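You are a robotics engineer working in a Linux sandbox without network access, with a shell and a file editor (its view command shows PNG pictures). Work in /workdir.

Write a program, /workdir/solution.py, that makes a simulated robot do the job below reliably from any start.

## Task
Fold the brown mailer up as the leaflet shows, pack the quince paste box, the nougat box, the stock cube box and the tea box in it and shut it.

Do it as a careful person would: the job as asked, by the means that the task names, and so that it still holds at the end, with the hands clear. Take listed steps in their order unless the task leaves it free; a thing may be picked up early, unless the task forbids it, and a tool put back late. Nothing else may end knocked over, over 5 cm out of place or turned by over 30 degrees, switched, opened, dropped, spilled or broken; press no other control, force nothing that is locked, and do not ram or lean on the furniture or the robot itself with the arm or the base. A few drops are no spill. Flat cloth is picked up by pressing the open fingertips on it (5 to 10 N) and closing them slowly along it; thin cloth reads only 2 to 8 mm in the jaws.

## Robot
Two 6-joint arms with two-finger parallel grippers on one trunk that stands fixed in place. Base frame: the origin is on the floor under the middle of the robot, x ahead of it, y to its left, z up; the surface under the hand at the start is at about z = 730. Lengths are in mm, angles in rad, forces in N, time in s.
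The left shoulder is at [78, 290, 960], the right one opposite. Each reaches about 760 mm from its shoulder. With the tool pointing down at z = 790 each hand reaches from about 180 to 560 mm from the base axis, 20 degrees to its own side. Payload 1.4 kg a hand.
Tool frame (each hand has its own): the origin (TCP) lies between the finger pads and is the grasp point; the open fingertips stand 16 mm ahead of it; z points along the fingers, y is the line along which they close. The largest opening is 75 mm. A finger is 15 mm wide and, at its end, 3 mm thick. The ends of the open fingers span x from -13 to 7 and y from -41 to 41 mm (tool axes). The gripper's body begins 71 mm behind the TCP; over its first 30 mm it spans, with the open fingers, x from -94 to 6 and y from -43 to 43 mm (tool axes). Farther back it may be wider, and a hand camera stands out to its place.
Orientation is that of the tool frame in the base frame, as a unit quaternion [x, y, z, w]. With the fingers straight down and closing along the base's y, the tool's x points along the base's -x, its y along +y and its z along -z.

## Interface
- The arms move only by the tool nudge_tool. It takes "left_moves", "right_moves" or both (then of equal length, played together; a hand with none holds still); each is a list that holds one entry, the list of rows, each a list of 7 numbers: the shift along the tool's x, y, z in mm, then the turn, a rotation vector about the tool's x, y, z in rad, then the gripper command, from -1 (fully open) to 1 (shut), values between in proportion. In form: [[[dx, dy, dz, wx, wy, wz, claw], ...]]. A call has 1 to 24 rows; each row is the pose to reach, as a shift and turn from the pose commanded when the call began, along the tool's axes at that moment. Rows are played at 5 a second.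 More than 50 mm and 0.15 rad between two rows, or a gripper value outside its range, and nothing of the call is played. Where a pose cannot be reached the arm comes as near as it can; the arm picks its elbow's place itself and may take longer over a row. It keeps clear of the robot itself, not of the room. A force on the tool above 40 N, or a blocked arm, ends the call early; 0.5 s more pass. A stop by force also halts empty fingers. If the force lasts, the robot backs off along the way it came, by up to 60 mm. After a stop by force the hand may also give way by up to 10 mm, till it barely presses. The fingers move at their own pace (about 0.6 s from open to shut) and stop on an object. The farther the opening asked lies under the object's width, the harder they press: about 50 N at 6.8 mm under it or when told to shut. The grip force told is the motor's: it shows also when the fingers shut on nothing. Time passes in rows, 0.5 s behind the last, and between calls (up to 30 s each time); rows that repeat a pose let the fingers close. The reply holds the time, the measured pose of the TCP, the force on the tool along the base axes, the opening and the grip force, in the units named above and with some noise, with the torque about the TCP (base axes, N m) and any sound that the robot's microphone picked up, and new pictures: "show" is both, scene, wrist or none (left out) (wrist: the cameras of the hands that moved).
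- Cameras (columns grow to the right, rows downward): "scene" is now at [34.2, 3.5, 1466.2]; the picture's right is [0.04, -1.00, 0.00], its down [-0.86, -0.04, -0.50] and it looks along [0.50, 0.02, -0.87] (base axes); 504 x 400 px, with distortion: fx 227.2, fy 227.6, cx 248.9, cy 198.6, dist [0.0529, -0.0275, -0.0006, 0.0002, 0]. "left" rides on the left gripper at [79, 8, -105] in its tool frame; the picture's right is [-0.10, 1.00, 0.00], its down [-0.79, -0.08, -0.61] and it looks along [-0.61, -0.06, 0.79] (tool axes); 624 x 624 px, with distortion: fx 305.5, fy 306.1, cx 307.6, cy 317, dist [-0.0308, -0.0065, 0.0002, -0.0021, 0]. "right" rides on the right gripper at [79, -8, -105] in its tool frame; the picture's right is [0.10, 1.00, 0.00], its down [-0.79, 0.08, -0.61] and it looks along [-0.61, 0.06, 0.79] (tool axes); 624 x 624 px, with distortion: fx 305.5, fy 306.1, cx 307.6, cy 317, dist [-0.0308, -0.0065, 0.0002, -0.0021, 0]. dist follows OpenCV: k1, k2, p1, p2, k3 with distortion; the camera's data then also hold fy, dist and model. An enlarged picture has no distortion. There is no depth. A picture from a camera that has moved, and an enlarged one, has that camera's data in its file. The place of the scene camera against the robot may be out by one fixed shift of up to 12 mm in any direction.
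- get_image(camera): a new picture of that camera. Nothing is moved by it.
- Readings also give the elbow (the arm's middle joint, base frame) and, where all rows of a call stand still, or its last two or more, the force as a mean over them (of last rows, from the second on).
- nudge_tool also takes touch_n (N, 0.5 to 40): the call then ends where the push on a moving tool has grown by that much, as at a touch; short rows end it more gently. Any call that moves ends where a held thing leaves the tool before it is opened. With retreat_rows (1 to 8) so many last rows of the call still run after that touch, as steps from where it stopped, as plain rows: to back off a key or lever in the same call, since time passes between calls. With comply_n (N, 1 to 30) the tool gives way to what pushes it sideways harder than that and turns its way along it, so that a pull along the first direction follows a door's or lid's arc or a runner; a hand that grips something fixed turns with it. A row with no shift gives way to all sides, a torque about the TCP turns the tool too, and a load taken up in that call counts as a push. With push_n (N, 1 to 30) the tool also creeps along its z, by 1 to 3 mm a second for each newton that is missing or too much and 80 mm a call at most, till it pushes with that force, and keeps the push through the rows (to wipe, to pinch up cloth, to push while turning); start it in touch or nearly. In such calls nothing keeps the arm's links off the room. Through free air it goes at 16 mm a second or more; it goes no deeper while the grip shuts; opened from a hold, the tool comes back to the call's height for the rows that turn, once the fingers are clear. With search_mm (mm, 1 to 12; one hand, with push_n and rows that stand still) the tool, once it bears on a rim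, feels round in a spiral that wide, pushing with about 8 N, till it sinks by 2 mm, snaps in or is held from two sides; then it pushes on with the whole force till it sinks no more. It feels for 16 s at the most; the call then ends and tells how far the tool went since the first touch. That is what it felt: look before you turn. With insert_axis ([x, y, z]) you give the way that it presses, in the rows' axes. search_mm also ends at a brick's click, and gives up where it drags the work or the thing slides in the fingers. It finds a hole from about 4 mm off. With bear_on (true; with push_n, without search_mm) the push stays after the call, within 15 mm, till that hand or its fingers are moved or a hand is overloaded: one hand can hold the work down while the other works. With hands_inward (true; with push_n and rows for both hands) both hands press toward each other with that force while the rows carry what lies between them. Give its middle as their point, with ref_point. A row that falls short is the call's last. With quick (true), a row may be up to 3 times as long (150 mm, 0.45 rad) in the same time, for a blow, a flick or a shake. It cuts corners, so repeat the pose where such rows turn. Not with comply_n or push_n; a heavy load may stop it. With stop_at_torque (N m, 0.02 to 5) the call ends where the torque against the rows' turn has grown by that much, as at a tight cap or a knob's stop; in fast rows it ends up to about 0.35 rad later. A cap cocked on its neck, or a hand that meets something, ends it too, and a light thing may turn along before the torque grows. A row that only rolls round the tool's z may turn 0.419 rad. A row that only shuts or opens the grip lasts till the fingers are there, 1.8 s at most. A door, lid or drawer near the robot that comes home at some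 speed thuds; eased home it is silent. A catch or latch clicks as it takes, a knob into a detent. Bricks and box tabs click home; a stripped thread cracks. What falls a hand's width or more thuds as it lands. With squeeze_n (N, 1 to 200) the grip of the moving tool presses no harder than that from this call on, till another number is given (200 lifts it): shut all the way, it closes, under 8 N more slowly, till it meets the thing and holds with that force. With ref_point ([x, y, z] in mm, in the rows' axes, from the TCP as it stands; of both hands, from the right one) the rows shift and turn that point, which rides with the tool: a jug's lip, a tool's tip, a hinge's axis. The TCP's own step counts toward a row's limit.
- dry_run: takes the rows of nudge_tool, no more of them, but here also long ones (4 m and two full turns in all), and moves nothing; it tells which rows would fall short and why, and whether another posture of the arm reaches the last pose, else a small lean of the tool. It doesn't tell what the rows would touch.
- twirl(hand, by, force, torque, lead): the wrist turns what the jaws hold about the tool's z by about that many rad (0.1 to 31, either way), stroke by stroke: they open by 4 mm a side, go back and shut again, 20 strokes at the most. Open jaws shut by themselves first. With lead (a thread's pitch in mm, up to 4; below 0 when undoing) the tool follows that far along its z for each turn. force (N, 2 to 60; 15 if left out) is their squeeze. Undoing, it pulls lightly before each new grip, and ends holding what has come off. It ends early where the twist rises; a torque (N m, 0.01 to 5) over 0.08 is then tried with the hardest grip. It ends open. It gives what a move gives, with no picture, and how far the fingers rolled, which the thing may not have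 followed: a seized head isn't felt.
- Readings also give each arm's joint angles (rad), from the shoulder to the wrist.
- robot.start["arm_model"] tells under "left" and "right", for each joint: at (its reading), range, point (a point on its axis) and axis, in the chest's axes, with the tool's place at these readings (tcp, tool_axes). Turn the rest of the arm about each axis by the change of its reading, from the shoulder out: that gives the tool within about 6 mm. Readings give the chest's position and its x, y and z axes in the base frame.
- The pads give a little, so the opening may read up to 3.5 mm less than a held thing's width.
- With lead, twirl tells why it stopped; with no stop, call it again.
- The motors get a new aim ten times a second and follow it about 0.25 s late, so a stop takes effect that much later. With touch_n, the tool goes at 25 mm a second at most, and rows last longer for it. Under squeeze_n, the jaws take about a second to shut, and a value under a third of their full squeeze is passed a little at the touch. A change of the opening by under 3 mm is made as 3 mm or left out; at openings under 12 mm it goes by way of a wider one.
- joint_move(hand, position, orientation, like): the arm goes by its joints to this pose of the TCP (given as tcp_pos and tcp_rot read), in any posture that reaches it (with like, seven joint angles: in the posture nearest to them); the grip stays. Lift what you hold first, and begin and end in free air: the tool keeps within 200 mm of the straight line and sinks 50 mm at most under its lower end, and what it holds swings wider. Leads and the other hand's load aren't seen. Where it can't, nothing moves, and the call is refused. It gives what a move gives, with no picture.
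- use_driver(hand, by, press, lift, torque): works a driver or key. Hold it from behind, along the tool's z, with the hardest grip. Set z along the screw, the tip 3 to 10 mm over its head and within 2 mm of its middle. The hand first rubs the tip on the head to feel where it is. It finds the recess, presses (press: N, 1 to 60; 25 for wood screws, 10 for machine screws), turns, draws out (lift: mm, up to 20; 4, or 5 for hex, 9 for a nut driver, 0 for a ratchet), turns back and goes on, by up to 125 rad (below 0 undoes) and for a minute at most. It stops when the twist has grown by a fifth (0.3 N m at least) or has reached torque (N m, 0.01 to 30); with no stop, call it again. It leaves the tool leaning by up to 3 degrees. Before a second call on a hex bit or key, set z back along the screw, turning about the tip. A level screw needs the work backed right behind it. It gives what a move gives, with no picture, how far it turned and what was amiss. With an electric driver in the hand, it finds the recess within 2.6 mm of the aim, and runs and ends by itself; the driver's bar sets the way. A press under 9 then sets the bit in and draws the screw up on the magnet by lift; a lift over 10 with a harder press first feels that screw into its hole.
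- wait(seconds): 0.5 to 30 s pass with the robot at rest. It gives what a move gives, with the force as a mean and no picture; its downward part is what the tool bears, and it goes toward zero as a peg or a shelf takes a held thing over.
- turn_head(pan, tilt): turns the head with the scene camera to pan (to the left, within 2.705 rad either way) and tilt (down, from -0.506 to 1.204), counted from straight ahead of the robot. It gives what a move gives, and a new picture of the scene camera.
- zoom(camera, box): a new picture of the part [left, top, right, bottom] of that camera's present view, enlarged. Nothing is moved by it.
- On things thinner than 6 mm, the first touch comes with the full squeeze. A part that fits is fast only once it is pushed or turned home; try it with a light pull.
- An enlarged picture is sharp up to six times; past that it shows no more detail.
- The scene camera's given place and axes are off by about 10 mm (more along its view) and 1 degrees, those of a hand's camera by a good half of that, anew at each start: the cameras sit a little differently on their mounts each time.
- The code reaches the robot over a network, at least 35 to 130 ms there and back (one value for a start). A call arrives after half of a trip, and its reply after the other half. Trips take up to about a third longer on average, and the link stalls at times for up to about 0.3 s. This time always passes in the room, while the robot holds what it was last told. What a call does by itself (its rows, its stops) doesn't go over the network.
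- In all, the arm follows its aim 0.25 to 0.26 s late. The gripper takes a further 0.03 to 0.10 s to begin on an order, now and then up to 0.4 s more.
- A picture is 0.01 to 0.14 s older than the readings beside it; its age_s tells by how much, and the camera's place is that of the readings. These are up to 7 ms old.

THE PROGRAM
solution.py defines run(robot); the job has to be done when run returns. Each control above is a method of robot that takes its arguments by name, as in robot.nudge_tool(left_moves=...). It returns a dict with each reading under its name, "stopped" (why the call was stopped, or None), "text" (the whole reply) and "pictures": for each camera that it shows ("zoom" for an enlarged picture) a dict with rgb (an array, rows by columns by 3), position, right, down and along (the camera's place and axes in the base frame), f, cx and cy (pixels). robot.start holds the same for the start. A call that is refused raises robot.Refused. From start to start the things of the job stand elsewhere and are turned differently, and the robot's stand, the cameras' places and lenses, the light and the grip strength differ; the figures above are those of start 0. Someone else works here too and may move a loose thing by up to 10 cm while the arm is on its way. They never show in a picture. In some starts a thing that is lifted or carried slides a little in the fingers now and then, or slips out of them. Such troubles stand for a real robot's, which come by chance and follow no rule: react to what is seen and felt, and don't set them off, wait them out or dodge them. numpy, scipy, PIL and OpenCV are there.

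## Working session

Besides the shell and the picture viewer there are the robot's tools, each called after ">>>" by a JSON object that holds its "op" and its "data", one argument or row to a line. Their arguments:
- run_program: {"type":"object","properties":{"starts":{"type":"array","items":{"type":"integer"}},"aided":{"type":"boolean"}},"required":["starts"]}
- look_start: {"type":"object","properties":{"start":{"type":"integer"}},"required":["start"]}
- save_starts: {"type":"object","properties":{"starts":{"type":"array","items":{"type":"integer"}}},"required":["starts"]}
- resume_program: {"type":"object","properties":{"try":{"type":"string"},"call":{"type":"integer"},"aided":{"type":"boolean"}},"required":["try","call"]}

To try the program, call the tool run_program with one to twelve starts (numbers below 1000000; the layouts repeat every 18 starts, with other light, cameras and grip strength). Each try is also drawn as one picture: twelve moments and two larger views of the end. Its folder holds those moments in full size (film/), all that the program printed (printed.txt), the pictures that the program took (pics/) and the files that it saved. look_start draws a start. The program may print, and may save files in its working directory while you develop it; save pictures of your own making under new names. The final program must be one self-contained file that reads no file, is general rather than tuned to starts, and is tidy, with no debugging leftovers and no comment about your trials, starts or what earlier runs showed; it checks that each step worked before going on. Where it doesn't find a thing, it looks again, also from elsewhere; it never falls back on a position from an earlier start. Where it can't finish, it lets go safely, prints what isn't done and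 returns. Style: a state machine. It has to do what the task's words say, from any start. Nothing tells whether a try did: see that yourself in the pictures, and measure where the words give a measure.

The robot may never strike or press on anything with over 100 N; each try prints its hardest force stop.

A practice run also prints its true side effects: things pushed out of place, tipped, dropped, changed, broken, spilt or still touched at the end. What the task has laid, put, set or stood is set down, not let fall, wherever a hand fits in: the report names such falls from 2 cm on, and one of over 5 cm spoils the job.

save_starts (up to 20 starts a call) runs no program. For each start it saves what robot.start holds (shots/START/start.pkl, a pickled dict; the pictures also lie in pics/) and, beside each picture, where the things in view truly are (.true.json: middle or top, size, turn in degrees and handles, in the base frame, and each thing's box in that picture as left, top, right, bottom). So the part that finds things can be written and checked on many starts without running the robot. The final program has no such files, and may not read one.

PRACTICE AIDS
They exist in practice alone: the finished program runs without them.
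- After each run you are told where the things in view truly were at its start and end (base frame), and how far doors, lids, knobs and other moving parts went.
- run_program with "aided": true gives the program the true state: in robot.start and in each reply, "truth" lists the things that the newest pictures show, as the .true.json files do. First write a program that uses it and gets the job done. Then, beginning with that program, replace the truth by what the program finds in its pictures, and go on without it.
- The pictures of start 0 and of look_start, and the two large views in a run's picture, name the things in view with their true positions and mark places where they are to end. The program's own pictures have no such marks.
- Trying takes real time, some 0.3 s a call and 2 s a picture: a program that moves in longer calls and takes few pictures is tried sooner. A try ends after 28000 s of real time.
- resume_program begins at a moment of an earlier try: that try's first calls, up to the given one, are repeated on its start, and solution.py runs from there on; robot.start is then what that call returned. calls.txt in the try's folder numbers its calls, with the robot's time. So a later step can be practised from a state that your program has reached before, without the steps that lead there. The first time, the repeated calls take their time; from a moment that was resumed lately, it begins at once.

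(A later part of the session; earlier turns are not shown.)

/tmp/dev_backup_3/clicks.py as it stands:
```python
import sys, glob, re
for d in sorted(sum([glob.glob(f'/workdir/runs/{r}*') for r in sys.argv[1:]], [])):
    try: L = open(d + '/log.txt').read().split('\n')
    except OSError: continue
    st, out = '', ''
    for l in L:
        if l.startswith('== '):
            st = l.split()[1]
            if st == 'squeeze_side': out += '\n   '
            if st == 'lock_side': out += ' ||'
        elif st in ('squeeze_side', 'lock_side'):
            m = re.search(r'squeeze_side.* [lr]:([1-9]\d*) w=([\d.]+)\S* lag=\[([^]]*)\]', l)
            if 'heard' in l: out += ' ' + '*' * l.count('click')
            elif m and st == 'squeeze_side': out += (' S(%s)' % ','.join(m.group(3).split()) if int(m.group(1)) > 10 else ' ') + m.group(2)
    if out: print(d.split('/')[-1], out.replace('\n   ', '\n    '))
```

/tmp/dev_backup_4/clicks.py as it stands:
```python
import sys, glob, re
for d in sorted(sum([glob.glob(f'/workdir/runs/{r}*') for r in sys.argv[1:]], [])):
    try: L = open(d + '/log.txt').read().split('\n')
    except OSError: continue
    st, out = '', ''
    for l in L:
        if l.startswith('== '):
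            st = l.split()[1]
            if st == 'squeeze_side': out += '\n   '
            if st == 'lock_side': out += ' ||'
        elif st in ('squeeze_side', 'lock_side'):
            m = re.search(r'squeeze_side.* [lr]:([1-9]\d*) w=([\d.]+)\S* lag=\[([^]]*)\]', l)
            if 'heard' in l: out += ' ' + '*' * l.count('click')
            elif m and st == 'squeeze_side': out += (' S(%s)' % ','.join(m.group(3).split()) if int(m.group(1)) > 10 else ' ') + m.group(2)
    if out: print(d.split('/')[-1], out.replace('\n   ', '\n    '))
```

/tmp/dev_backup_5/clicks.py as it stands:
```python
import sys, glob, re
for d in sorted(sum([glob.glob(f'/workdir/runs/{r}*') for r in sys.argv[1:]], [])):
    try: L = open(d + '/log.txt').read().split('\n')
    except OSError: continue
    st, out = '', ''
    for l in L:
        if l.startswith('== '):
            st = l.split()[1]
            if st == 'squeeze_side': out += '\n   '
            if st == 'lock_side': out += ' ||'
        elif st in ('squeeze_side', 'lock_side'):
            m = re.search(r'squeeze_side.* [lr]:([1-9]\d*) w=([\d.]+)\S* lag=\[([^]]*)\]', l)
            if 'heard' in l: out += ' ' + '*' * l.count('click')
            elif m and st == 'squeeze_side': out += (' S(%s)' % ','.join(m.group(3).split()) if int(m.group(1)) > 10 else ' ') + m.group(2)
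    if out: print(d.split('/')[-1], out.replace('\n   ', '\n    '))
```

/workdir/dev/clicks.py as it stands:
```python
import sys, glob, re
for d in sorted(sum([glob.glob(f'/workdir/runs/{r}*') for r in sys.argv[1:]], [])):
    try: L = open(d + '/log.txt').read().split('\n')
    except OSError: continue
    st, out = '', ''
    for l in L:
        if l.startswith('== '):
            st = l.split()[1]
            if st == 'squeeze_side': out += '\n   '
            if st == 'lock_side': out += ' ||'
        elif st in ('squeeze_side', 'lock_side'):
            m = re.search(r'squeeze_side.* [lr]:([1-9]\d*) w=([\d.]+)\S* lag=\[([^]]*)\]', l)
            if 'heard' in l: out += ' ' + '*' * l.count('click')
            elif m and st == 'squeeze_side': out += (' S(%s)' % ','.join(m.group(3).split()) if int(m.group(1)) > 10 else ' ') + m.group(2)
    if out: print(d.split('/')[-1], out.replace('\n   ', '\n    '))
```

>>> {"op": "run_program", "data": {
  "starts": [200,201,202,203,204,205,206,207,208],
  "aided": true
}}

```text
start 200: the program ran to its end; ended at 820 s after 400 calls; force stops 0; side effects: none; picture: runs/151_start200/film.png
truly, at the start (base frame, mm): brown mailer middle [437.0, -49.0, 731.0], turned -47.0 degrees; quince paste box middle [552.0, 295.0, 739.0], turned 179.0 degrees; brown mailer inside top [440.0, -46.0, 733.0], turned -47.0 degrees; nougat box middle [373.0, -368.0, 739.0], turned 141.0 degrees; stock cube box middle [420.0, 352.0, 739.0], turned -148.0 degrees; tea box middle [556.0, -388.0, 739.0], turned -171.0 degrees; brown mailer right front ear middle [458.0, -193.0, 731.0], turned to -0.0 degrees (shut 90.0, open 0.0); brown mailer front wall middle [375.0, -107.0, 731.0], turned to 0.0 degrees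 (shut 90.0, open 0.0); brown mailer right outer wall middle [524.0, -141.0, 731.0], turned to -0.0 degrees (shut 90.0, open 0.0); brown mailer right wall top middle [546.0, -164.0, 731.0], turned to 0.0 degrees (shut 90.0, open 0.0); brown mailer right inner wall middle [568.0, -187.0, 731.0], turned to 0.0 degrees (shut 90.0, open 0.0); brown mailer left front ear middle [294.0, -19.0, 731.0], turned to -0.0 degrees (shut 90.0, open 0.0); brown mailer right back ear middle [580.0, -78.0, 731.0], turned to 0.0 degrees (shut 90.0, open 0.0); brown mailer back wall middle [499.0, 10.0, 731.0], turned to -0.0 degrees (shut 90.0, open 0.0); brown mailer left outer wall middle [350.0, 43.0, 731.0], turned to -0.0 degrees (shut 90.0, open 0.0); brown mailer left wall top middle [328.0, 67.0, 731.0], turned to 0.0 degrees (shut 90.0, open 0.0)
truly, at the end (base frame, mm): brown mailer middle [403.0, -7.0, 731.0], turned -92.0 degrees; stock cube box middle [432.0, -18.0, 761.0], turned 88.0 degrees; brown mailer right wall top middle [401.0, -102.0, 788.0], turned to 91.6 degrees (shut 90.0, open 0.0); brown mailer right front ear middle [369.0, -101.0, 759.0], turned to 89.5 degrees (shut 90.0, open 0.0); brown mailer left wall top middle [406.0, 88.0, 788.0], turned to 92.5 degrees (shut 90.0, open 0.0); brown mailer right outer wall middle [401.0, -106.0, 760.0], turned to 89.5 degrees (shut 90.0, open 0.0); brown mailer left front ear middle [374.0, 89.0, 759.0], turned to 89.5 degrees (shut 90.0, open 0.0); brown mailer right inner wall middle [401.0, -99.0, 760.0], turned to 87.6 degrees (shut 90.0, open 0.0); brown mailer right lid wing middle [401.0, -95.0, 765.0], turned to 88.9 degrees (shut 90.0, open 0.0); brown mailer left outer wall middle [406.0, 91.0, 760.0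], turned to 89.5 degrees (shut 90.0, open 0.0); brown mailer left inner wall middle [406.0, 84.0, 760.0], turned to 86.8 degrees (shut 90.0, open 0.0)
truly, parts that move: brown mailer right front ear turns from 90 (shut) to 0 (open) degrees: -0 at the start, -0 to 92 on the way, 89.5 at the end; brown mailer front wall turns from 90 (shut) to 0 (open) degrees: 0 at the start, -3 to 120.9 on the way, 89.1 at the end; brown mailer right outer wall turns from 90 (shut) to 0 (open) degrees: -0 at the start, -2.3 to 90.6 on the way, 89.5 at the end; brown mailer right wall top turns from 90 (shut) to 0 (open) degrees: 0 at the start, 0 to 92.6 on the way, 91.6 at the end; brown mailer right inner wall turns from 90 (shut) to 0 (open) degrees: 0 at the start, 0 to 105.3 on the way, 87.6 at the end; brown mailer left front ear turns from 90 (shut) to 0 (open) degrees: -0 at the start, -0 to 90.1 on the way, 89.5 at the end; brown mailer right back ear turns from 90 (shut) to 0 (open) degrees: 0 at the start, 0 to 91.8 on the way, 89.5 at the end; brown mailer back wall turns from 90 (shut) to 0 (open) degrees: -0 at the start, -0 to 139 on the way, 91.3 at the end
!! 86 clear a move was cut short: stopped in row 5 (left hand): the held thing left the tool; the commanded pose is now th clear:1618,put_aside:1606,fine:2331,play:397
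clear: a move was cut short: stopped in row 5 (left hand): the held thing left the tool; the commanded pose is now the measured one
The mailer is folded, packed and shut.

start 201: the program ran to its end; ended at 757 s after 344 calls; force stops 0; side effects: none; picture: runs/151_start201/film.png
truly, at the start (base frame, mm): brown mailer middle [303.0, 139.0, 731.0], turned -120.0 degrees; quince paste box middle [483.0, 420.0, 739.0], turned 169.0 degrees; brown mailer inside top [307.0, 137.0, 733.0], turned -120.0 degrees; nougat box middle [272.0, -265.0, 739.0], turned -69.0 degrees; stock cube box middle [306.0, 436.0, 739.0], turned -131.0 degrees; tea box middle [496.0, -188.0, 739.0], turned 177.0 degrees; brown mailer left front ear middle [289.0, 284.0, 731.0], turned to -0.0 degrees (shut 90.0, open 0.0); brown mailer left wall top middle [382.0, 277.0, 731.0], turned to 0.0 degrees (shut 90.0, open 0.0); brown mailer left inner wall middle [397.0, 304.0, 731.0], turned to 0.0 degrees (shut 90.0, open 0.0); brown mailer left outer wall middle [366.0, 249.0, 731.0], turned to -0.0 degrees (shut 90.0, open 0.0); brown mailer front wall middle [229.0, 181.0, 731.0], turned to 0.0 degrees (shut 90.0, open 0.0); brown mailer left back ear middle [435.0, 202.0, 731.0], turned to 0.0 degrees (shut 90.0, open 0.0); brown mailer back wall middle [377.0, 97.0, 731.0], turned to -0.0 degrees (shut 90.0, open 0.0); brown mailer left lid wing middle [504.0, 149.0, 731.0], turned to 0.0 degrees (shut 90.0, open 0.0); brown mailer right front ear middle [171.0, 76.0, 731.0], turned to -0.0 degrees (shut 90.0, open 0.0); brown mailer right outer wall middle [240.0, 28.0, 731.0], turned to -0.0 degrees (shut 90.0, open 0.0)
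truly, at the end (base frame, mm): brown mailer middle [400.0, -4.0, 731.0], turned -90.0 degrees; stock cube box middle [429.0, -8.0, 761.0], turned 90.0 degrees; brown mailer right wall top middle [400.0, -99.0, 788.0], turned to 92.2 degrees (shut 90.0, open 0.0); brown mailer right front ear middle [368.0, -99.0, 759.0], turned to 89.5 degrees (shut 90.0, open 0.0); brown mailer left wall top middle [400.0, 91.0, 788.0], turned to 91.7 degrees (shut 90.0, open 0.0); brown mailer right outer wall middle [400.0, -102.0, 760.0], turned to 89.5 degrees (shut 90.0, open 0.0); brown mailer right inner wall middle [400.0, -95.0, 760.0], turned to 87.1 degrees (shut 90.0, open 0.0); brown mailer left outer wall middle [400.0, 95.0, 760.0], turned to 89.5 degrees (shut 90.0, open 0.0); brown mailer right lid wing middle [400.0, -91.0, 765.0], turned to 88.9 degrees (shut 90.0, open 0.0); brown mailer left inner wall middle [400.0, 87.0, 760.0], turned to 87.6 degrees (shut 90.0, open 0.0); brown mailer left lid wing middle [400.0, 83.0, 765.0], turned to 90.1 degrees (shut 90.0, open 0.0)
truly, parts that move: brown mailer left front ear turns from 90 (shut) to 0 (open) degrees: -0 at the start, -0 to 91.8 on the way, 89.5 at the end; brown mailer left wall top turns from 90 (shut) to 0 (open) degrees: 0 at the start, 0 to 92.7 on the way, 91.7 at the end; brown mailer left inner wall turns from 90 (shut) to 0 (open) degrees: 0 at the start, 0 to 106.6 on the way, 87.6 at the end; brown mailer left outer wall turns from 90 (shut) to 0 (open) degrees: -0 at the start, -2.1 to 90.6 on the way, 89.5 at the end; brown mailer front wall turns from 90 (shut) to 0 (open) degrees: 0 at the start, -1.5 to 120.8 on the way, 89.1 at the end; brown mailer left back ear turns from 90 (shut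) to 0 (open) degrees: 0 at the start, -1.1 to 91.6 on the way, 89.5 at the end; brown mailer back wall turns from 90 (shut) to 0 (open) degrees: -0 at the start, -0.1 to 138.1 on the way, 91.3 at the end; brown mailer left lid wing turns from 90 (shut) to 0 (open) degrees: 0 at the start, -1.2 to 164.6 on the way, 90.1 at the end
The mailer is folded, packed and shut.

start 202: the program ran to its end; ended at 809 s after 385 calls; force stops 1, the hardest at 40 N; side effects: none; picture: runs/151_start202/film.png
truly, at the start (base frame, mm): brown mailer middle [420.0, -18.0, 731.0], turned 135.0 degrees; quince paste box middle [510.0, 369.0, 739.0], turned 177.0 degrees; brown mailer inside top [417.0, -21.0, 733.0], turned 135.0 degrees; nougat box middle [421.0, -336.0, 739.0], turned 80.0 degrees; stock cube box middle [382.0, 404.0, 739.0], turned 110.0 degrees; tea box middle [584.0, -266.0, 739.0], turned -46.0 degrees; brown mailer right front ear middle [394.0, 126.0, 731.0], turned to -0.0 degrees (shut 90.0, open 0.0); brown mailer right inner wall middle [285.0, 117.0, 731.0], turned to 0.0 degrees (shut 90.0, open 0.0); brown mailer right wall top middle [307.0, 95.0, 731.0], turned to 0.0 degrees (shut 90.0, open 0.0); brown mailer right outer wall middle [330.0, 72.0, 731.0], turned to -0.0 degrees (shut 90.0, open 0.0); brown mailer right lid wing middle [223.0, -61.0, 731.0], turned to 0.0 degrees (shut 90.0, open 0.0); brown mailer lid middle [300.0, -137.0, 731.0], turned to -0.0 degrees (shut 90.0, open 0.0); brown mailer right back ear middle [276.0, 8.0, 731.0], turned to 0.0 degrees (shut 90.0, open 0.0); brown mailer back wall middle [359.0, -78.0, 731.0], turned to -0.0 degrees (shut 90.0, open 0.0); brown mailer tuck flap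 middle [244.0, -193.0, 731.0], turned to -0.0 degrees (shut 90.0, open 0.0); brown mailer front wall middle [480.0, 42.0, 731.0], turned to 0.0 degrees (shut 90.0, open 0.0)
truly, at the end (base frame, mm): brown mailer middle [405.0, -4.0, 731.0], turned -91.0 degrees; stock cube box middle [434.0, -7.0, 761.0], turned -91.0 degrees; brown mailer right wall top middle [403.0, -99.0, 788.0], turned to 92.4 degrees (shut 90.0, open 0.0); brown mailer right front ear middle [371.0, -98.0, 759.0], turned to 89.5 degrees (shut 90.0, open 0.0); brown mailer left wall top middle [407.0, 91.0, 788.0], turned to 91.3 degrees (shut 90.0, open 0.0); brown mailer right outer wall middle [403.0, -102.0, 760.0], turned to 89.5 degrees (shut 90.0, open 0.0); brown mailer right inner wall middle [403.0, -95.0, 760.0], turned to 86.9 degrees (shut 90.0, open 0.0); brown mailer left outer wall middle [407.0, 95.0, 760.0], turned to 89.5 degrees (shut 90.0, open 0.0); brown mailer right lid wing middle [404.0, -91.0, 765.0], turned to 88.9 degrees (shut 90.0, open 0.0); brown mailer left inner wall middle [407.0, 88.0, 760.0], turned to 88.0 degrees (shut 90.0, open 0.0); brown mailer left lid wing middle [407.0, 84.0, 765.0], turned to 88.9 degrees (shut 90.0, open 0.0)
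truly, parts that move: brown mailer right front ear turns from 90 (shut) to 0 (open) degrees: -0 at the start, -0 to 90.5 on the way, 89.5 at the end; brown mailer right inner wall turns from 90 (shut) to 0 (open) degrees: 0 at the start, -0.1 to 99.4 on the way, 86.9 at the end; brown mailer right wall top turns from 90 (shut) to 0 (open) degrees: 0 at the start, -0.2 to 98.3 on the way, 92.4 at the end; brown mailer right outer wall turns from 90 (shut) to 0 (open) degrees: -0 at the start, -10.5 to 90.5 on the way, 89.5 at the end; brown mailer right lid wing turns from 90 (shut) to 0 (open) degrees: 0 at the start, -4.4 to 162.3 on the way, 88.9 at the end; brown mailer lid turns from 90 (shut) to 0 (open) degrees: -0 at the start, -1.2 to 91.1 on the way, 91.1 at the end; brown mailer right back ear turns from 90 (shut) to 0 (open) degrees: 0 at the start, -97.4 to 162.2 on the way, 89.5 at the end; brown mailer back wall turns from 90 (shut) to 0 (open) degrees: -0 at the start, -0 to 139 on the way, 91.3 at the end
The mailer is folded, packed and shut.

start 203: the program ran to its end; ended at 814 s after 375 calls; force stops 0; side effects: none; picture: runs/151_start203/film.png
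truly, at the start (base frame, mm): brown mailer middle [449.0, 87.0, 731.0], turned -104.0 degrees; quince paste box middle [547.0, 339.0, 739.0], turned -42.0 degrees; brown mailer inside top [452.0, 86.0, 733.0], turned -104.0 degrees; nougat box middle [398.0, -339.0, 739.0], turned -148.0 degrees; stock cube box middle [327.0, 262.0, 739.0], turned -69.0 degrees; tea box middle [538.0, -157.0, 739.0], turned -119.0 degrees; brown mailer front wall middle [366.0, 107.0, 731.0], turned to 0.0 degrees (shut 90.0, open 0.0); brown mailer left front ear middle [396.0, 223.0, 731.0], turned to -0.0 degrees (shut 90.0, open 0.0); brown mailer right inner wall middle [403.0, -98.0, 731.0], turned to 0.0 degrees (shut 90.0, open 0.0); brown mailer left outer wall middle [479.0, 210.0, 731.0], turned to -0.0 degrees (shut 90.0, open 0.0); brown mailer right front ear middle [338.0, -10.0, 731.0], turned to -0.0 degrees (shut 90.0, open 0.0); brown mailer right wall top middle [410.0, -68.0, 731.0], turned to 0.0 degrees (shut 90.0, open 0.0); brown mailer left wall top middle [487.0, 241.0, 731.0], turned to 0.0 degrees (shut 90.0, open 0.0); brown mailer right outer wall middle [418.0, -37.0, 731.0], turned to -0.0 degrees (shut 90.0, open 0.0); brown mailer left inner wall middle [494.0, 271.0, 731.0], turned to 0.0 degrees (shut 90.0, open 0.0); brown mailer back wall middle [531.0, 66.0, 731.0], turned to -0.0 degrees (shut 90.0, open 0.0)
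truly, at the end (base frame, mm): brown mailer middle [408.0, -2.0, 731.0], turned -92.0 degrees; stock cube box middle [436.0, -3.0, 761.0], turned 89.0 degrees; brown mailer right wall top middle [404.0, -97.0, 789.0], turned to 88.4 degrees (shut 90.0, open 0.0); brown mailer left wall top middle [412.0, 94.0, 788.0], turned to 92.1 degrees (shut 90.0, open 0.0); brown mailer right front ear middle [372.0, -95.0, 759.0], turned to 89.5 degrees (shut 90.0, open 0.0); brown mailer left front ear middle [380.0, 95.0, 759.0], turned to 89.5 degrees (shut 90.0, open 0.0); brown mailer right outer wall middle [404.0, -100.0, 760.0], turned to 89.5 degrees (shut 90.0, open 0.0); brown mailer left outer wall middle [413.0, 97.0, 760.0], turned to 89.5 degrees (shut 90.0, open 0.0); brown mailer right inner wall middle [404.0, -93.0, 761.0], turned to 90.9 degrees (shut 90.0, open 0.0); brown mailer right lid wing middle [405.0, -89.0, 765.0], turned to 89.3 degrees (shut 90.0, open 0.0)
truly, parts that move: brown mailer front wall turns from 90 (shut) to 0 (open) degrees: 0 at the start, -2.4 to 120.8 on the way, 89.1 at the end; brown mailer left front ear turns from 90 (shut) to 0 (open) degrees: -0 at the start, -0 to 92.9 on the way, 89.5 at the end; brown mailer right inner wall turns from 90 (shut) to 0 (open) degrees: 0 at the start, -0.5 to 97.4 on the way, 90.9 at the end; brown mailer left outer wall turns from 90 (shut) to 0 (open) degrees: -0 at the start, -2.3 to 90.6 on the way, 89.5 at the end; brown mailer right front ear turns from 90 (shut) to 0 (open) degrees: -0 at the start, -0 to 90.5 on the way, 89.5 at the end; brown mailer right wall top turns from 90 (shut) to 0 (open) degrees: 0 at the start, -1.2 to 98.3 on the way, 88.4 at the end; brown mailer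 left wall top turns from 90 (shut) to 0 (open) degrees: 0 at the start, 0 to 97 on the way, 92.1 at the end; brown mailer right outer wall turns from 90 (shut) to 0 (open) degrees: -0 at the start, -3.1 to 90.5 on the way, 89.5 at the end
The mailer is folded, packed and shut.

start 204: the program ran to its end; ended at 810 s after 388 calls; force stops 1, the hardest at 40 N; side effects: none; picture: runs/151_start204/film.png
truly, at the start (base frame, mm): brown mailer middle [396.0, -54.0, 731.0], turned -60.0 degrees; quince paste box middle [379.0, 304.0, 739.0], turned 24.0 degrees; brown mailer inside top [399.0, -52.0, 733.0], turned -60.0 degrees; nougat box middle [272.0, -411.0, 739.0], turned -127.0 degrees; stock cube box middle [447.0, 176.0, 739.0], turned 44.0 degrees; tea box middle [555.0, -279.0, 739.0], turned -140.0 degrees; brown mailer left wall top middle [317.0, 84.0, 731.0], turned to 0.0 degrees (shut 90.0, open 0.0); brown mailer right front ear middle [383.0, -200.0, 731.0], turned to -0.0 degrees (shut 90.0, open 0.0); brown mailer left outer wall middle [333.0, 56.0, 731.0], turned to -0.0 degrees (shut 90.0, open 0.0); brown mailer left inner wall middle [302.0, 111.0, 731.0], turned to 0.0 degrees (shut 90.0, open 0.0); brown mailer left back ear middle [409.0, 91.0, 731.0], turned to 0.0 degrees (shut 90.0, open 0.0); brown mailer right outer wall middle [459.0, -164.0, 731.0], turned to -0.0 degrees (shut 90.0, open 0.0); brown mailer left front ear middle [264.0, 8.0, 731.0], turned to -0.0 degrees (shut 90.0, open 0.0); brown mailer right wall top middle [475.0, -192.0, 731.0], turned to 0.0 degrees (shut 90.0, open 0.0); brown mailer right inner wall middle [490.0, -219.0, 731.0], turned to 0.0 degrees (shut 90.0, open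 0.0); brown mailer front wall middle [322.0, -96.0, 731.0], turned to 0.0 degrees (shut 90.0, open 0.0)
truly, at the end (base frame, mm): brown mailer middle [400.0, -4.0, 731.0], turned -91.0 degrees; stock cube box middle [428.0, -11.0, 761.0], turned -91.0 degrees; brown mailer right wall top middle [397.0, -99.0, 788.0], turned to 91.5 degrees (shut 90.0, open 0.0); brown mailer left wall top middle [402.0, 91.0, 788.0], turned to 92.3 degrees (shut 90.0, open 0.0); brown mailer right outer wall middle [397.0, -103.0, 760.0], turned to 89.5 degrees (shut 90.0, open 0.0); brown mailer left front ear middle [370.0, 92.0, 759.0], turned to 89.5 degrees (shut 90.0, open 0.0); brown mailer left outer wall middle [402.0, 94.0, 760.0], turned to 89.5 degrees (shut 90.0, open 0.0); brown mailer right inner wall middle [397.0, -96.0, 760.0], turned to 87.8 degrees (shut 90.0, open 0.0); brown mailer right lid wing middle [398.0, -91.0, 765.0], turned to 89.3 degrees (shut 90.0, open 0.0); brown mailer left inner wall middle [402.0, 87.0, 760.0], turned to 87.0 degrees (shut 90.0, open 0.0); brown mailer left lid wing middle [402.0, 83.0, 765.0], turned to 88.9 degrees (shut 90.0, open 0.0)
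truly, parts that move: brown mailer left wall top turns from 90 (shut) to 0 (open) degrees: 0 at the start, 0 to 98.2 on the way, 92.3 at the end; brown mailer right front ear turns from 90 (shut) to 0 (open) degrees: -0 at the start, -0 to 90.2 on the way, 89.5 at the end; brown mailer left outer wall turns from 90 (shut) to 0 (open) degrees: -0 at the start, -6.3 to 90.5 on the way, 89.5 at the end; brown mailer left inner wall turns from 90 (shut) to 0 (open) degrees: 0 at the start, 0 to 103.3 on the way, 87 at the end; brown mailer left back ear turns from 90 (shut) to 0 (open) degrees: 0 at the start, -92.8 to 159 on the way, 89.5 at the end; brown mailer right outer wall turns from 90 (shut) to 0 (open) degrees: -0 at the start, -2 to 90.4 on the way, 89.5 at the end; brown mailer left front ear turns from 90 (shut) to 0 (open) degrees: -0 at the start, -0 to 90.4 on the way, 89.5 at the end; brown mailer right wall top turns from 90 (shut) to 0 (open) degrees: 0 at the start, -0.1 to 92.8 on the way, 91.5 at the end
!! 247 pack a move was cut short: stopped in row 14 (left hand): the held thing left the tool; the commanded pose is now t pack:1952,fine:2331,play:397
pack: a move was cut short: stopped in row 14 (left hand): the held thing left the tool; the commanded pose is now the measured one
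The mailer is folded, packed and shut.

start 205: the program ran to its end; ended at 810 s after 380 calls; force stops 0; side effects: none; picture: runs/151_start205/film.png
truly, at the start (base frame, mm): brown mailer middle [301.0, 64.0, 731.0], turned -81.0 degrees; quince paste box middle [429.0, 279.0, 739.0], turned 59.0 degrees; brown mailer inside top [305.0, 65.0, 733.0], turned -81.0 degrees; nougat box middle [249.0, -258.0, 739.0], turned -63.0 degrees; stock cube box middle [259.0, 338.0, 739.0], turned -106.0 degrees; tea box middle [422.0, -252.0, 739.0], turned -63.0 degrees; brown mailer right front ear middle [238.0, -68.0, 731.0], turned to -0.0 degrees (shut 90.0, open 0.0); brown mailer right outer wall middle [321.0, -62.0, 731.0], turned to -0.0 degrees (shut 90.0, open 0.0); brown mailer right wall top middle [326.0, -93.0, 731.0], turned to 0.0 degrees (shut 90.0, open 0.0); brown mailer right inner wall middle [331.0, -124.0, 731.0], turned to 0.0 degrees (shut 90.0, open 0.0); brown mailer left outer wall middle [281.0, 189.0, 731.0], turned to -0.0 degrees (shut 90.0, open 0.0); brown mailer left wall top middle [276.0, 221.0, 731.0], turned to 0.0 degrees (shut 90.0, open 0.0); brown mailer front wall middle [218.0, 50.0, 731.0], turned to 0.0 degrees (shut 90.0, open 0.0); brown mailer left back ear middle [365.0, 195.0, 731.0], turned to 0.0 degrees (shut 90.0, open 0.0); brown mailer right back ear middle [403.0, -41.0, 731.0], turned to 0.0 degrees (shut 90.0, open 0.0); brown mailer left inner wall middle [271.0, 252.0, 731.0], turned to 0.0 degrees (shut 90.0, open 0.0)
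truly, at the end (base frame, mm): brown mailer middle [405.0, 2.0, 731.0], turned -91.0 degrees; stock cube box middle [434.0, -5.0, 761.0], turned 89.0 degrees; brown mailer left wall top middle [407.0, 97.0, 788.0], turned to 92.3 degrees (shut 90.0, open 0.0); brown mailer right wall top middle [404.0, -93.0, 788.0], turned to 91.5 degrees (shut 90.0, open 0.0); brown mailer right front ear middle [372.0, -93.0, 759.0], turned to 89.5 degrees (shut 90.0, open 0.0); brown mailer left outer wall middle [407.0, 101.0, 760.0], turned to 89.5 degrees (shut 90.0, open 0.0); brown mailer right outer wall middle [404.0, -96.0, 760.0], turned to 89.5 degrees (shut 90.0, open 0.0); brown mailer left inner wall middle [407.0, 93.0, 760.0], turned to 87.0 degrees (shut 90.0, open 0.0); brown mailer left lid wing middle [407.0, 89.0, 765.0], turned to 88.9 degrees (shut 90.0, open 0.0); brown mailer right inner wall middle [404.0, -89.0, 760.0], turned to 87.8 degrees (shut 90.0, open 0.0); brown mailer right lid wing middle [404.0, -85.0, 765.0], turned to 88.9 degrees (shut 90.0, open 0.0)
truly, parts that move: brown mailer right front ear turns from 90 (shut) to 0 (open) degrees: -0 at the start, -0 to 93.6 on the way, 89.5 at the end; brown mailer right outer wall turns from 90 (shut) to 0 (open) degrees: -0 at the start, -2.1 to 90.6 on the way, 89.5 at the end; brown mailer right wall top turns from 90 (shut) to 0 (open) degrees: 0 at the start, 0 to 96.8 on the way, 91.5 at the end; brown mailer right inner wall turns from 90 (shut) to 0 (open) degrees: 0 at the start, -0.1 to 96.9 on the way, 87.8 at the end; brown mailer left outer wall turns from 90 (shut) to 0 (open) degrees: -0 at the start, -2.3 to 90.5 on the way, 89.5 at the end; brown mailer left wall top turns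 from 90 (shut) to 0 (open) degrees: 0 at the start, 0 to 98.3 on the way, 92.3 at the end; brown mailer front wall turns from 90 (shut) to 0 (open) degrees: 0 at the start, -2 to 121.2 on the way, 89.1 at the end; brown mailer left back ear turns from 90 (shut) to 0 (open) degrees: 0 at the start, -97.1 to 152.5 on the way, 89.5 at the end
The mailer is folded, packed and shut.

start 206: the program ran to its end; ended at 815 s after 383 calls; force stops 0; side effects: none; picture: runs/151_start206/film.png
truly, at the start (base frame, mm): brown mailer middle [343.0, 15.0, 731.0], turned 160.0 degrees; quince paste box middle [537.0, 213.0, 739.0], turned 7.0 degrees; brown mailer inside top [341.0, 11.0, 733.0], turned 160.0 degrees; nougat box middle [352.0, -368.0, 739.0], turned 57.0 degrees; stock cube box middle [283.0, 264.0, 739.0], turned 3.0 degrees; tea box middle [529.0, -375.0, 739.0], turned -95.0 degrees; brown mailer right outer wall middle [223.0, 58.0, 731.0], turned to -0.0 degrees (shut 90.0, open 0.0); brown mailer right front ear middle [259.0, 134.0, 731.0], turned to -0.0 degrees (shut 90.0, open 0.0); brown mailer right wall top middle [194.0, 69.0, 731.0], turned to -0.0 degrees (shut 90.0, open 0.0); brown mailer right inner wall middle [164.0, 80.0, 731.0], turned to -0.0 degrees (shut 90.0, open 0.0); brown mailer front wall middle [372.0, 94.0, 731.0], turned to 0.0 degrees (shut 90.0, open 0.0); brown mailer right back ear middle [201.0, -23.0, 731.0], turned to 0.0 degrees (shut 90.0, open 0.0); brown mailer back wall middle [313.0, -65.0, 731.0], turned to -0.0 degrees (shut 90.0, open 0.0); brown mailer right lid wing middle [183.0, -107.0, 731.0], turned to 0.0 degrees (shut 90.0, open 0.0); brown mailer left front ear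 middle [484.0, 52.0, 731.0], turned to -0.0 degrees (shut 90.0, open 0.0); brown mailer lid middle [285.0, -144.0, 731.0], turned to -0.0 degrees (shut 90.0, open 0.0)
truly, at the end (base frame, mm): brown mailer middle [406.0, -1.0, 731.0], turned -92.0 degrees; stock cube box middle [435.0, -2.0, 761.0], turned -92.0 degrees; brown mailer right wall top middle [403.0, -96.0, 788.0], turned to 92.2 degrees (shut 90.0, open 0.0); brown mailer left wall top middle [409.0, 94.0, 788.0], turned to 91.9 degrees (shut 90.0, open 0.0); brown mailer right outer wall middle [403.0, -99.0, 760.0], turned to 89.5 degrees (shut 90.0, open 0.0); brown mailer left front ear middle [377.0, 95.0, 759.0], turned to 89.5 degrees (shut 90.0, open 0.0); brown mailer right inner wall middle [403.0, -92.0, 760.0], turned to 87.1 degrees (shut 90.0, open 0.0); brown mailer left outer wall middle [409.0, 98.0, 760.0], turned to 89.5 degrees (shut 90.0, open 0.0); brown mailer right lid wing middle [404.0, -88.0, 765.0], turned to 88.9 degrees (shut 90.0, open 0.0); brown mailer left inner wall middle [408.0, 90.0, 760.0], turned to 87.4 degrees (shut 90.0, open 0.0); brown mailer left lid wing middle [409.0, 86.0, 765.0], turned to 88.9 degrees (shut 90.0, open 0.0)
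truly, parts that move: brown mailer right outer wall turns from 90 (shut) to 0 (open) degrees: -0 at the start, -6 to 90.4 on the way, 89.5 at the end; brown mailer right front ear turns from 90 (shut) to 0 (open) degrees: -0 at the start, -0 to 90.5 on the way, 89.5 at the end; brown mailer right wall top turns from 90 (shut) to 0 (open) degrees: -0 at the start, -1.3 to 98.3 on the way, 92.2 at the end; brown mailer right inner wall turns from 90 (shut) to 0 (open) degrees: -0 at the start, -0.4 to 109.9 on the way, 87.1 at the end; brown mailer front wall turns from 90 (shut) to 0 (open) degrees: 0 at the start, -2.6 to 121.2 on the way, 89.1 at the end; brown mailer right back ear turns from 90 (shut) to 0 (open) degrees: 0 at the start, -97.5 to 155.7 on the way, 89.5 at the end; brown mailer back wall turns from 90 (shut) to 0 (open) degrees: -0 at the start, -0 to 138.4 on the way, 91.3 at the end; brown mailer right lid wing turns from 90 (shut) to 0 (open) degrees: 0 at the start, -2.9 to 162.2 on the way, 88.9 at the end
The mailer is folded, packed and shut.

start 207: the program ran to its end; ended at 818 s after 390 calls; force stops 0; side effects: none; picture: runs/151_start207/film.png
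truly, at the start (base frame, mm): brown mailer middle [422.0, -60.0, 731.0], turned 111.0 degrees; quince paste box middle [368.0, 378.0, 739.0], turned -107.0 degrees; brown mailer inside top [419.0, -62.0, 733.0], turned 111.0 degrees; nougat box middle [358.0, -353.0, 739.0], turned 50.0 degrees; stock cube box middle [237.0, 290.0, 739.0], turned 176.0 degrees; tea box middle [539.0, -371.0, 739.0], turned 19.0 degrees; brown mailer left back ear middle [387.0, -202.0, 731.0], turned to 0.0 degrees (shut 90.0, open 0.0); brown mailer left lid wing middle [302.0, -221.0, 731.0], turned to 0.0 degrees (shut 90.0, open 0.0); brown mailer left outer wall middle [468.0, -179.0, 731.0], turned to -0.0 degrees (shut 90.0, open 0.0); brown mailer left wall top middle [479.0, -209.0, 731.0], turned to 0.0 degrees (shut 90.0, open 0.0); brown mailer left inner wall middle [490.0, -238.0, 731.0], turned to 0.0 degrees (shut 90.0, open 0.0); brown mailer back wall middle [343.0, -91.0, 731.0], turned to -0.0 degrees (shut 90.0, open 0.0); brown mailer lid middle [265.0, -120.0, 731.0], turned to -0.0 degrees (shut 90.0, open 0.0); brown mailer right back ear middle [302.0, 22.0, 731.0], turned to 0.0 degrees (shut 90.0, open 0.0); brown mailer right inner wall middle [355.0, 117.0, 731.0], turned to 0.0 degrees (shut 90.0, open 0.0); brown mailer right wall top middle [366.0, 88.0, 731.0], turned to 0.0 degrees (shut 90.0, open 0.0)
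truly, at the end (base frame, mm): brown mailer middle [412.0, -2.0, 731.0], turned -92.0 degrees; stock cube box middle [440.0, -13.0, 761.0], turned 88.0 degrees; brown mailer right wall top middle [409.0, -98.0, 788.0], turned to 92.3 degrees (shut 90.0, open 0.0); brown mailer left wall top middle [415.0, 93.0, 788.0], turned to 91.4 degrees (shut 90.0, open 0.0); brown mailer right front ear middle [377.0, -97.0, 759.0], turned to 89.5 degrees (shut 90.0, open 0.0); brown mailer right outer wall middle [409.0, -101.0, 760.0], turned to 89.5 degrees (shut 90.0, open 0.0); brown mailer left front ear middle [383.0, 94.0, 759.0], turned to 89.5 degrees (shut 90.0, open 0.0); brown mailer left outer wall middle [415.0, 96.0, 760.0], turned to 89.5 degrees (shut 90.0, open 0.0); brown mailer right inner wall middle [409.0, -94.0, 760.0], turned to 87.0 degrees (shut 90.0, open 0.0); brown mailer right lid wing middle [409.0, -90.0, 765.0], turned to 88.9 degrees (shut 90.0, open 0.0); brown mailer left inner wall middle [415.0, 89.0, 760.0], turned to 87.9 degrees (shut 90.0, open 0.0); brown mailer left lid wing middle [415.0, 85.0, 765.0], turned to 88.9 degrees (shut 90.0, open 0.0)
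truly, parts that move: brown mailer left back ear turns from 90 (shut) to 0 (open) degrees: 0 at the start, 0 to 90.4 on the way, 89.5 at the end; brown mailer left lid wing turns from 90 (shut) to 0 (open) degrees: 0 at the start, -1.3 to 163.8 on the way, 88.9 at the end; brown mailer left outer wall turns from 90 (shut) to 0 (open) degrees: -0 at the start, -2.1 to 90.5 on the way, 89.5 at the end; brown mailer left wall top turns from 90 (shut) to 0 (open) degrees: 0 at the start, 0 to 92.7 on the way, 91.4 at the end; brown mailer left inner wall turns from 90 (shut) to 0 (open) degrees: 0 at the start, 0 to 111.8 on the way, 87.9 at the end; brown mailer back wall turns from 90 (shut) to 0 (open) degrees: -0 at the start, -0.1 to 138.3 on the way, 91.3 at the end; brown mailer lid turns from 90 (shut) to 0 (open) degrees: -0 at the start, -1.5 to 91.1 on the way, 91.1 at the end; brown mailer right back ear turns from 90 (shut) to 0 (open) degrees: 0 at the start, -97.2 to 158.4 on the way, 89.5 at the end
The mailer is folded, packed and shut.

start 208: the program ran to its end; ended at 783 s after 377 calls; force stops 0; side effects: none; picture: runs/151_start208/film.png
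truly, at the start (base frame, mm): brown mailer middle [442.0, 18.0, 731.0], turned -98.0 degrees; quince paste box middle [586.0, 232.0, 739.0], turned -3.0 degrees; brown mailer inside top [446.0, 17.0, 733.0], turned -98.0 degrees; nougat box middle [577.0, -325.0, 739.0], turned -42.0 degrees; stock cube box middle [462.0, 293.0, 739.0], turned 23.0 degrees; tea box middle [411.0, -419.0, 739.0], turned 159.0 degrees; brown mailer left front ear middle [374.0, 147.0, 731.0], turned to -0.0 degrees (shut 90.0, open 0.0); brown mailer front wall middle [358.0, 29.0, 731.0], turned to 0.0 degrees (shut 90.0, open 0.0); brown mailer left outer wall middle [458.0, 144.0, 731.0], turned to -0.0 degrees (shut 90.0, open 0.0); brown mailer left wall top middle [462.0, 175.0, 731.0], turned to 0.0 degrees (shut 90.0, open 0.0); brown mailer right front ear middle [343.0, -90.0, 731.0], turned to -0.0 degrees (shut 90.0, open 0.0); brown mailer left inner wall middle [467.0, 206.0, 731.0], turned to 0.0 degrees (shut 90.0, open 0.0); brown mailer right wall top middle [421.0, -140.0, 731.0], turned to 0.0 degrees (shut 90.0, open 0.0); brown mailer right inner wall middle [417.0, -171.0, 731.0], turned to 0.0 degrees (shut 90.0, open 0.0); brown mailer right outer wall middle [425.0, -108.0, 731.0], turned to -0.0 degrees (shut 90.0, open 0.0); brown mailer left back ear middle [540.0, 126.0, 731.0], turned to 0.0 degrees (shut 90.0, open 0.0)
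truly, at the end (base frame, mm): brown mailer middle [408.0, -2.0, 731.0], turned -92.0 degrees; stock cube box middle [437.0, -12.0, 761.0], turned -92.0 degrees; brown mailer right wall top middle [404.0, -97.0, 788.0], turned to 92.3 degrees (shut 90.0, open 0.0); brown mailer right front ear middle [372.0, -96.0, 759.0], turned to 89.5 degrees (shut 90.0, open 0.0); brown mailer left wall top middle [412.0, 93.0, 788.0], turned to 91.4 degrees (shut 90.0, open 0.0); brown mailer right outer wall middle [404.0, -101.0, 760.0], turned to 89.5 degrees (shut 90.0, open 0.0); brown mailer left front ear middle [380.0, 94.0, 759.0], turned to 89.5 degrees (shut 90.0, open 0.0); brown mailer right inner wall middle [405.0, -94.0, 760.0], turned to 87.0 degrees (shut 90.0, open 0.0); brown mailer right lid wing middle [405.0, -90.0, 765.0], turned to 88.9 degrees (shut 90.0, open 0.0); brown mailer left outer wall middle [412.0, 96.0, 760.0], turned to 89.5 degrees (shut 90.0, open 0.0); brown mailer left inner wall middle [412.0, 89.0, 760.0], turned to 87.9 degrees (shut 90.0, open 0.0)
truly, parts that move: brown mailer left front ear turns from 90 (shut) to 0 (open) degrees: -0 at the start, -0 to 90.8 on the way, 89.5 at the end; brown mailer front wall turns from 90 (shut) to 0 (open) degrees: 0 at the start, -3.2 to 121 on the way, 89.1 at the end; brown mailer left outer wall turns from 90 (shut) to 0 (open) degrees: -0 at the start, -2.1 to 90.5 on the way, 89.5 at the end; brown mailer left wall top turns from 90 (shut) to 0 (open) degrees: 0 at the start, 0 to 92.6 on the way, 91.4 at the end; brown mailer right front ear turns from 90 (shut) to 0 (open) degrees: -0 at the start, -0 to 90.4 on the way, 89.5 at the end; brown mailer left inner wall turns from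 90 (shut) to 0 (open) degrees: 0 at the start, 0 to 110.7 on the way, 87.9 at the end; brown mailer right wall top turns from 90 (shut) to 0 (open) degrees: 0 at the start, 0 to 98.2 on the way, 92.3 at the end; brown mailer right inner wall turns from 90 (shut) to 0 (open) degrees: 0 at the start, 0 to 101.3 on the way, 87 at the end
The mailer is folded, packed and shut.
```

```bash
cd /workdir/dev; python3 clicks.py 151; grep -h -B2 -A3 "stopped.*force" ../runs/151_start202/log.txt ../runs/151_start204/log.txt | cut -c1-200; echo; awk '/== squeeze_side/{c++} c==1' ../runs/151_start203/log.txt | grep -v agree | head -40 | cut -c1-150
```

```text
151_start200 
     24.7 13.9 ** S(2,-6,1)11.5 30.4 ||
     24.8 20.3 S(3,-3,6)17.5 ** S(-6,-6,-3)12.2 30.2 ||
151_start201 
     25.1 13.7 ** S(-2,-7,1)11.8 29.6 ||
     23.6 21.7 S(-6,-2,4)19.4 S(0,-3,2)17.5 11.0 ** S(2,-3,1)11.4 30.4 ||
151_start202 
     23.9 10.9 ** S(1,-7,-3)11.3 30.2 ||
     24.4 19.9 ** S(11,-6,-7)11.5 30.4 ||
151_start203 
     24.8 19.6 S(4,-3,3)16.4 ** S(-8,-6,-8)11.8 29.8 ||
     24.6 19.6 ** S(6,-6,-6)12.0 30.0 ||
151_start204 
     23.3 10.7 ** S(1,-6,-3)11.5 30.4 ||
     23.9 19.9 S(-13,-6,-6)11.3 ** S(-13,-7,-8)11.5 29.4 ||
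151_start205 
     24.2 21.3 S(-2,-4,4)17.7 ** S(9,-6,-1)13.0 29.9 ||
     24.2 20.5 S(2,-3,5)17.9 ** S(-8,-5,2)12.5 30.4 ||
151_start206 
     24.1 16.0 ** S(-5,-7,-8)12.2 30.2 ||
     24.2 20.9 S(-5,-3,5)18.7 S(1,-5,2)17.0 11.0 S(2,-4,3)11.0 ** S(3,-4,2)11.3 30.4 ||
151_start207 
     23.5 10.2 S(-1,-9,-2)11.2 ** S(-4,-10,-6)11.9 29.9 ||
     25.2 15.0 ** S(7,-7,-3)12.6 29.6 ||
151_start208 
     24.3 10.8 ** S(-1,-7,-3)11.6 29.4 ||
     24.8 20.2 S(10,-9,-10)12.4 ** S(14,-10,-12)13.5 29.7 ||
[219]   squeeze_side l:0 w=2.1/53 lag=[-2  0 -3] F=[ 0  1 10] r:4 w=24.4/2 lag=[ 1 -6  0] F=[ 2 -2  2]
[220]   squeeze_side l:0 w=2.1/53 lag=[-2  0 -3] F=[ 1  1 11] r:10 w=19.9/18 lag=[-6 -2  4] F=[ 4 -4  3]
   <221> heard: click, click | stopped in row 14 (right hand): the force on the tool passed its limit at 40 N (the readings are from after the stop); the commanded pose is now the measured one
[224]   squeeze_side l:0 w=2.5/18 lag=[ 9  1 -3] F=[ 2  1 10] r:17 w=11.5/13 lag=[11 -6 -7] F=[4 0 0]
[225]   squeeze_side l:0 w=2.5/18 lag=[ 5 -1 -4] F=[1 0 9] r:5 w=30.4/0 lag=[ 2 -2 -2] F=[-1  1 -1]
[226]   park l:0 w=2.5/18 lag=[ 5 -1 -4] F=[ 1  1 10] r:16 w=75.0/0 lag=[ 0 -2 -2] F=[-1  0 -1]
--
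[204]   squeeze_side l:4 w=23.9/2 lag=[ 0 -5 -1] F=[-2 -2  2] r:0 w=2.1/54 lag=[ 2 -2 -2] F=[-2  3 12]
[205]   squeeze_side l:10 w=19.9/19 lag=[ 7 -1  4] F=[-2 -4  2] r:0 w=2.1/54 lag=[ 2 -2 -2] F=[-2  2 12]
   <206> stopped in row 13 (left hand): the force on the tool passed its limit at 40 N (the readings are from after the stop); the commanded pose is now the measured one
[209]   squeeze_side l:17 w=11.3/13 lag=[-13  -6  -6] F=[-6 -2  1] r:0 w=2.7/19 lag=[-12  -4  -2] F=[-1  0 12]
   <210> heard: click, click
[210]   squeeze_side l:17 w=11.5/12 lag=[-13  -7  -8] F=[-2  1 -2] r:0 w=2.5/19 lag=[-12  -4  -3] F=[-1  1 12]

== squeeze_side call 155 t=325 cpu=15
[156]   squeeze_side l:4 w=24.8/1 lag=[ 2 -6  0] F=[-2 -3  3] r:0 w=2.2/52 lag=[ 5 -4 -5] F=[ 0 -1 11]
[157]   squeeze_side l:10 w=19.6/19 lag=[ 9 -2  3] F=[-2 -4  3] r:0 w=2.2/52 lag=[ 4 -3 -5] F=[ 0  0 11]
[158]   squeeze_side l:17 w=16.4/12 lag=[ 4 -3  3] F=[-1 -1  3] r:0 w=2.2/52 lag=[ 0 -2 -5] F=[-2 -1 10]
   <159> heard: click, click
[159]   squeeze_side l:17 w=11.8/13 lag=[-8 -6 -8] F=[-4 -1 -2] r:0 w=2.2/52 lag=[-7 -2 -5] F=[-2  0  9]
[160]   squeeze_side l:5 w=29.8/0 lag=[-4 -3 -2] F=[ 2  2 -1] r:0 w=2.2/52 lag=[-6 -2 -5] F=[-3  1 10]
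[161]   park l:14 w=74.8/0 lag=[ 1 -2  0] F=[ 0  2 -1] r:0 w=2.2/52 lag=[-6 -3 -5] F=[-4  1 10]
[163]   locate [426.5  -3.2] turn -1.6 d=0.1 share=0.99 left outer=89 back=87 lid=1 | true [428.0, -2.0, 733.0] -92.0 1 back=88 front=88 Lfe=90 lid=-1
[164]   locate [426.4  -2.8] turn -1.6 d=0.4 share=1.00 back=87 lid=2 | true [428.0, -2.0, 733.0] -92.0 1 back=88 front=88 Lfe=90 lid=-1 Rbe=-61
== lock_side call 164 t=344 cpu=17
[165]   approach l:14 w=0.0/36 lag=[ 0 -1  0] F=[-2 -4  1] r:0 w=2.2/52 lag=[-5 -3 -5] F=[-3  0  8]
[166]   lock_side l:4 w=0.0/37 lag=[ 0  0 -1] F=[ 0 -1  1] r:0 w=2.2/52 lag=[-5 -3 -5] F=[-2  1 10]
[167]   lock_side l:8 w=0.0/36 lag=[ 0 -2  0] F=[-2 -2  8] r:0 w=2.2/51 lag=[-5 -3 -5] F=[-3  1  7]
[168]   lock_side l:12 w=0.0/36 lag=[-2 -2 -1] F=[-1 -1 -2] r:0 w=2.2/52 lag=[-5 -3 -5] F=[-2  0 10]
[169]   lock_side l:4 w=0.0/36 lag=[-1  1 -1] F=[-2 -1  0] r:0 w=2.2/52 lag=[-5 -3 -5] F=[-2  1  9]
[170]   lock_side l:8 w=0.0/36 lag=[ 0 -5  1] F=[-2 -2  9] r:0 w=2.2/52 lag=[-5 -3 -5] F=[-2  0  9]
[171]   lock_side l:12 w=0.0/36 lag=[-2 -3  0] F=[ 1  0 -1] r:0 w=2.2/52 lag=[-5 -3 -5] F=[-2  1 10]
[172]   lock_side l:4 w=0.0/36 lag=[0 1 4] F=[-1 -1  1] r:0 w=2.2/52 lag=[-5 -3 -5] F=[-3  1 10]
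[173]   lock_side l:8 w=0.0/36 lag=[ 1 -6  0] F=[-1 -2  9] r:0 w=2.2/52 lag=[-5 -3 -5] F=[-4  1  9]
[174]   lock_side l:12 w=0.0/36 lag=[-1 -6 -7] F=[ 1 -1 -2] r:0 w=2.2/52 lag=[-5 -3 -5] F=[-2  2  9]
[175]   lock_side l:4 w=0.0/37 lag=[-1 -4 -4] F=[-2 -1  2] r:0 w=2.2/52 lag=[-5 -3 -5] F=[-2  1  9]
[176]   lock_side l:8 w=0.0/36 lag=[ 0 -6 -2] F=[ 0 -1  8] r:0 w=2.2/52 lag=[-5 -3 -5] F=[-3  2  8]
[177]   lock_side l:12 w=0.0/36 lag=[1 1 0] F=[0 0 0] r:0 w=2.2/52 lag=[-5 -3 -5] F=[-3  1  9]
[178]   lock_side l:4 w=0.0/36 lag=[1 2 4] F=[-1  0  2] r:0 w=2.2/52 lag=[-5 -3 -5] F=[-2  1  9]
[179]   lock_side l:8 w=0.0/36 lag=[ -1 -14 -14] F=[ 0 -1  2] r:0 w=2.2/52 lag=[-5 -3 -5] F=[-3  1  9]
[180]   lock_side l:4 w=0.0/36 lag=[ 1 -2 -2] F=[ 0 -1 -2] r:0 w=2.2/52 lag=[-5 -3 -5] F=[-2  1 10]
[181]   park l:15 w=75.0/0 lag=[ 1  2 -1] F=[ 1 -2 -1] r:0 w=2.2/52 lag=[-5 -3 -5] F=[-2  0 10]
[183]   locate [425.8  -4.5] turn -1.8 d=0.1 share=0.99 left outer=89 back=87 lid=1 | true [428.0, -3.0, 732.0] -92.0 0 back=88 front=87 Lfe=90 Rbe=-6
[184]   let_go r:7 w=30.2/0 lag=[-1  0 -2] F=[ 0  0 -2]
[185]   park r:19 w=75.0/0 lag=[ 0 -1 -1] F=[0 2 0]
[186]   locate [425.7  -3.8] turn -1.7 d=0.7 share=0.93 back=88 lid=-0 | true [428.0, -3.0, 731.0] -92.0 0 Lfe=90 Louter=90 Ltop=93
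== ears call 186 t=393 cpu=18
[187]   approach l:19 w=40.0/0 lag=[-2 -1  2] F=[ 0 -2  1]
[188]   locate [425.3  -3.8] turn -1.5 d=0.4 share=0.91 back=88 lid=-1 | true [428.0, -3.0, 731.0] -92.0 0 back=88 front=87 Lbe=90 Lfe=90 Linner=86 Lo
[189]   take_hold l:11 w=2.2/52 lag=[-1  0 -1] F=[0 1 1]
[190]   take_hold l:1 w=2.2/52 lag=[-1 -1 -2] F=[-2 -2  4]
[191]   slide l:7 w=2.2/52 lag=[ 0 -1 -1] F=[2 1 1]
[192]   ears l:2 w=2.2/52 lag=[-2 -3 -3] F=[ 1  1 12]
[193]   locate [422.7  -1.8] turn -8.4 d=3.2 share=0.94 back=89 lid=-1 | true [425.0, -1.0, 732.0] -99.0 0 back=88 front=90 Lbe=90 Lfe=90 Linner=86 Lo
```

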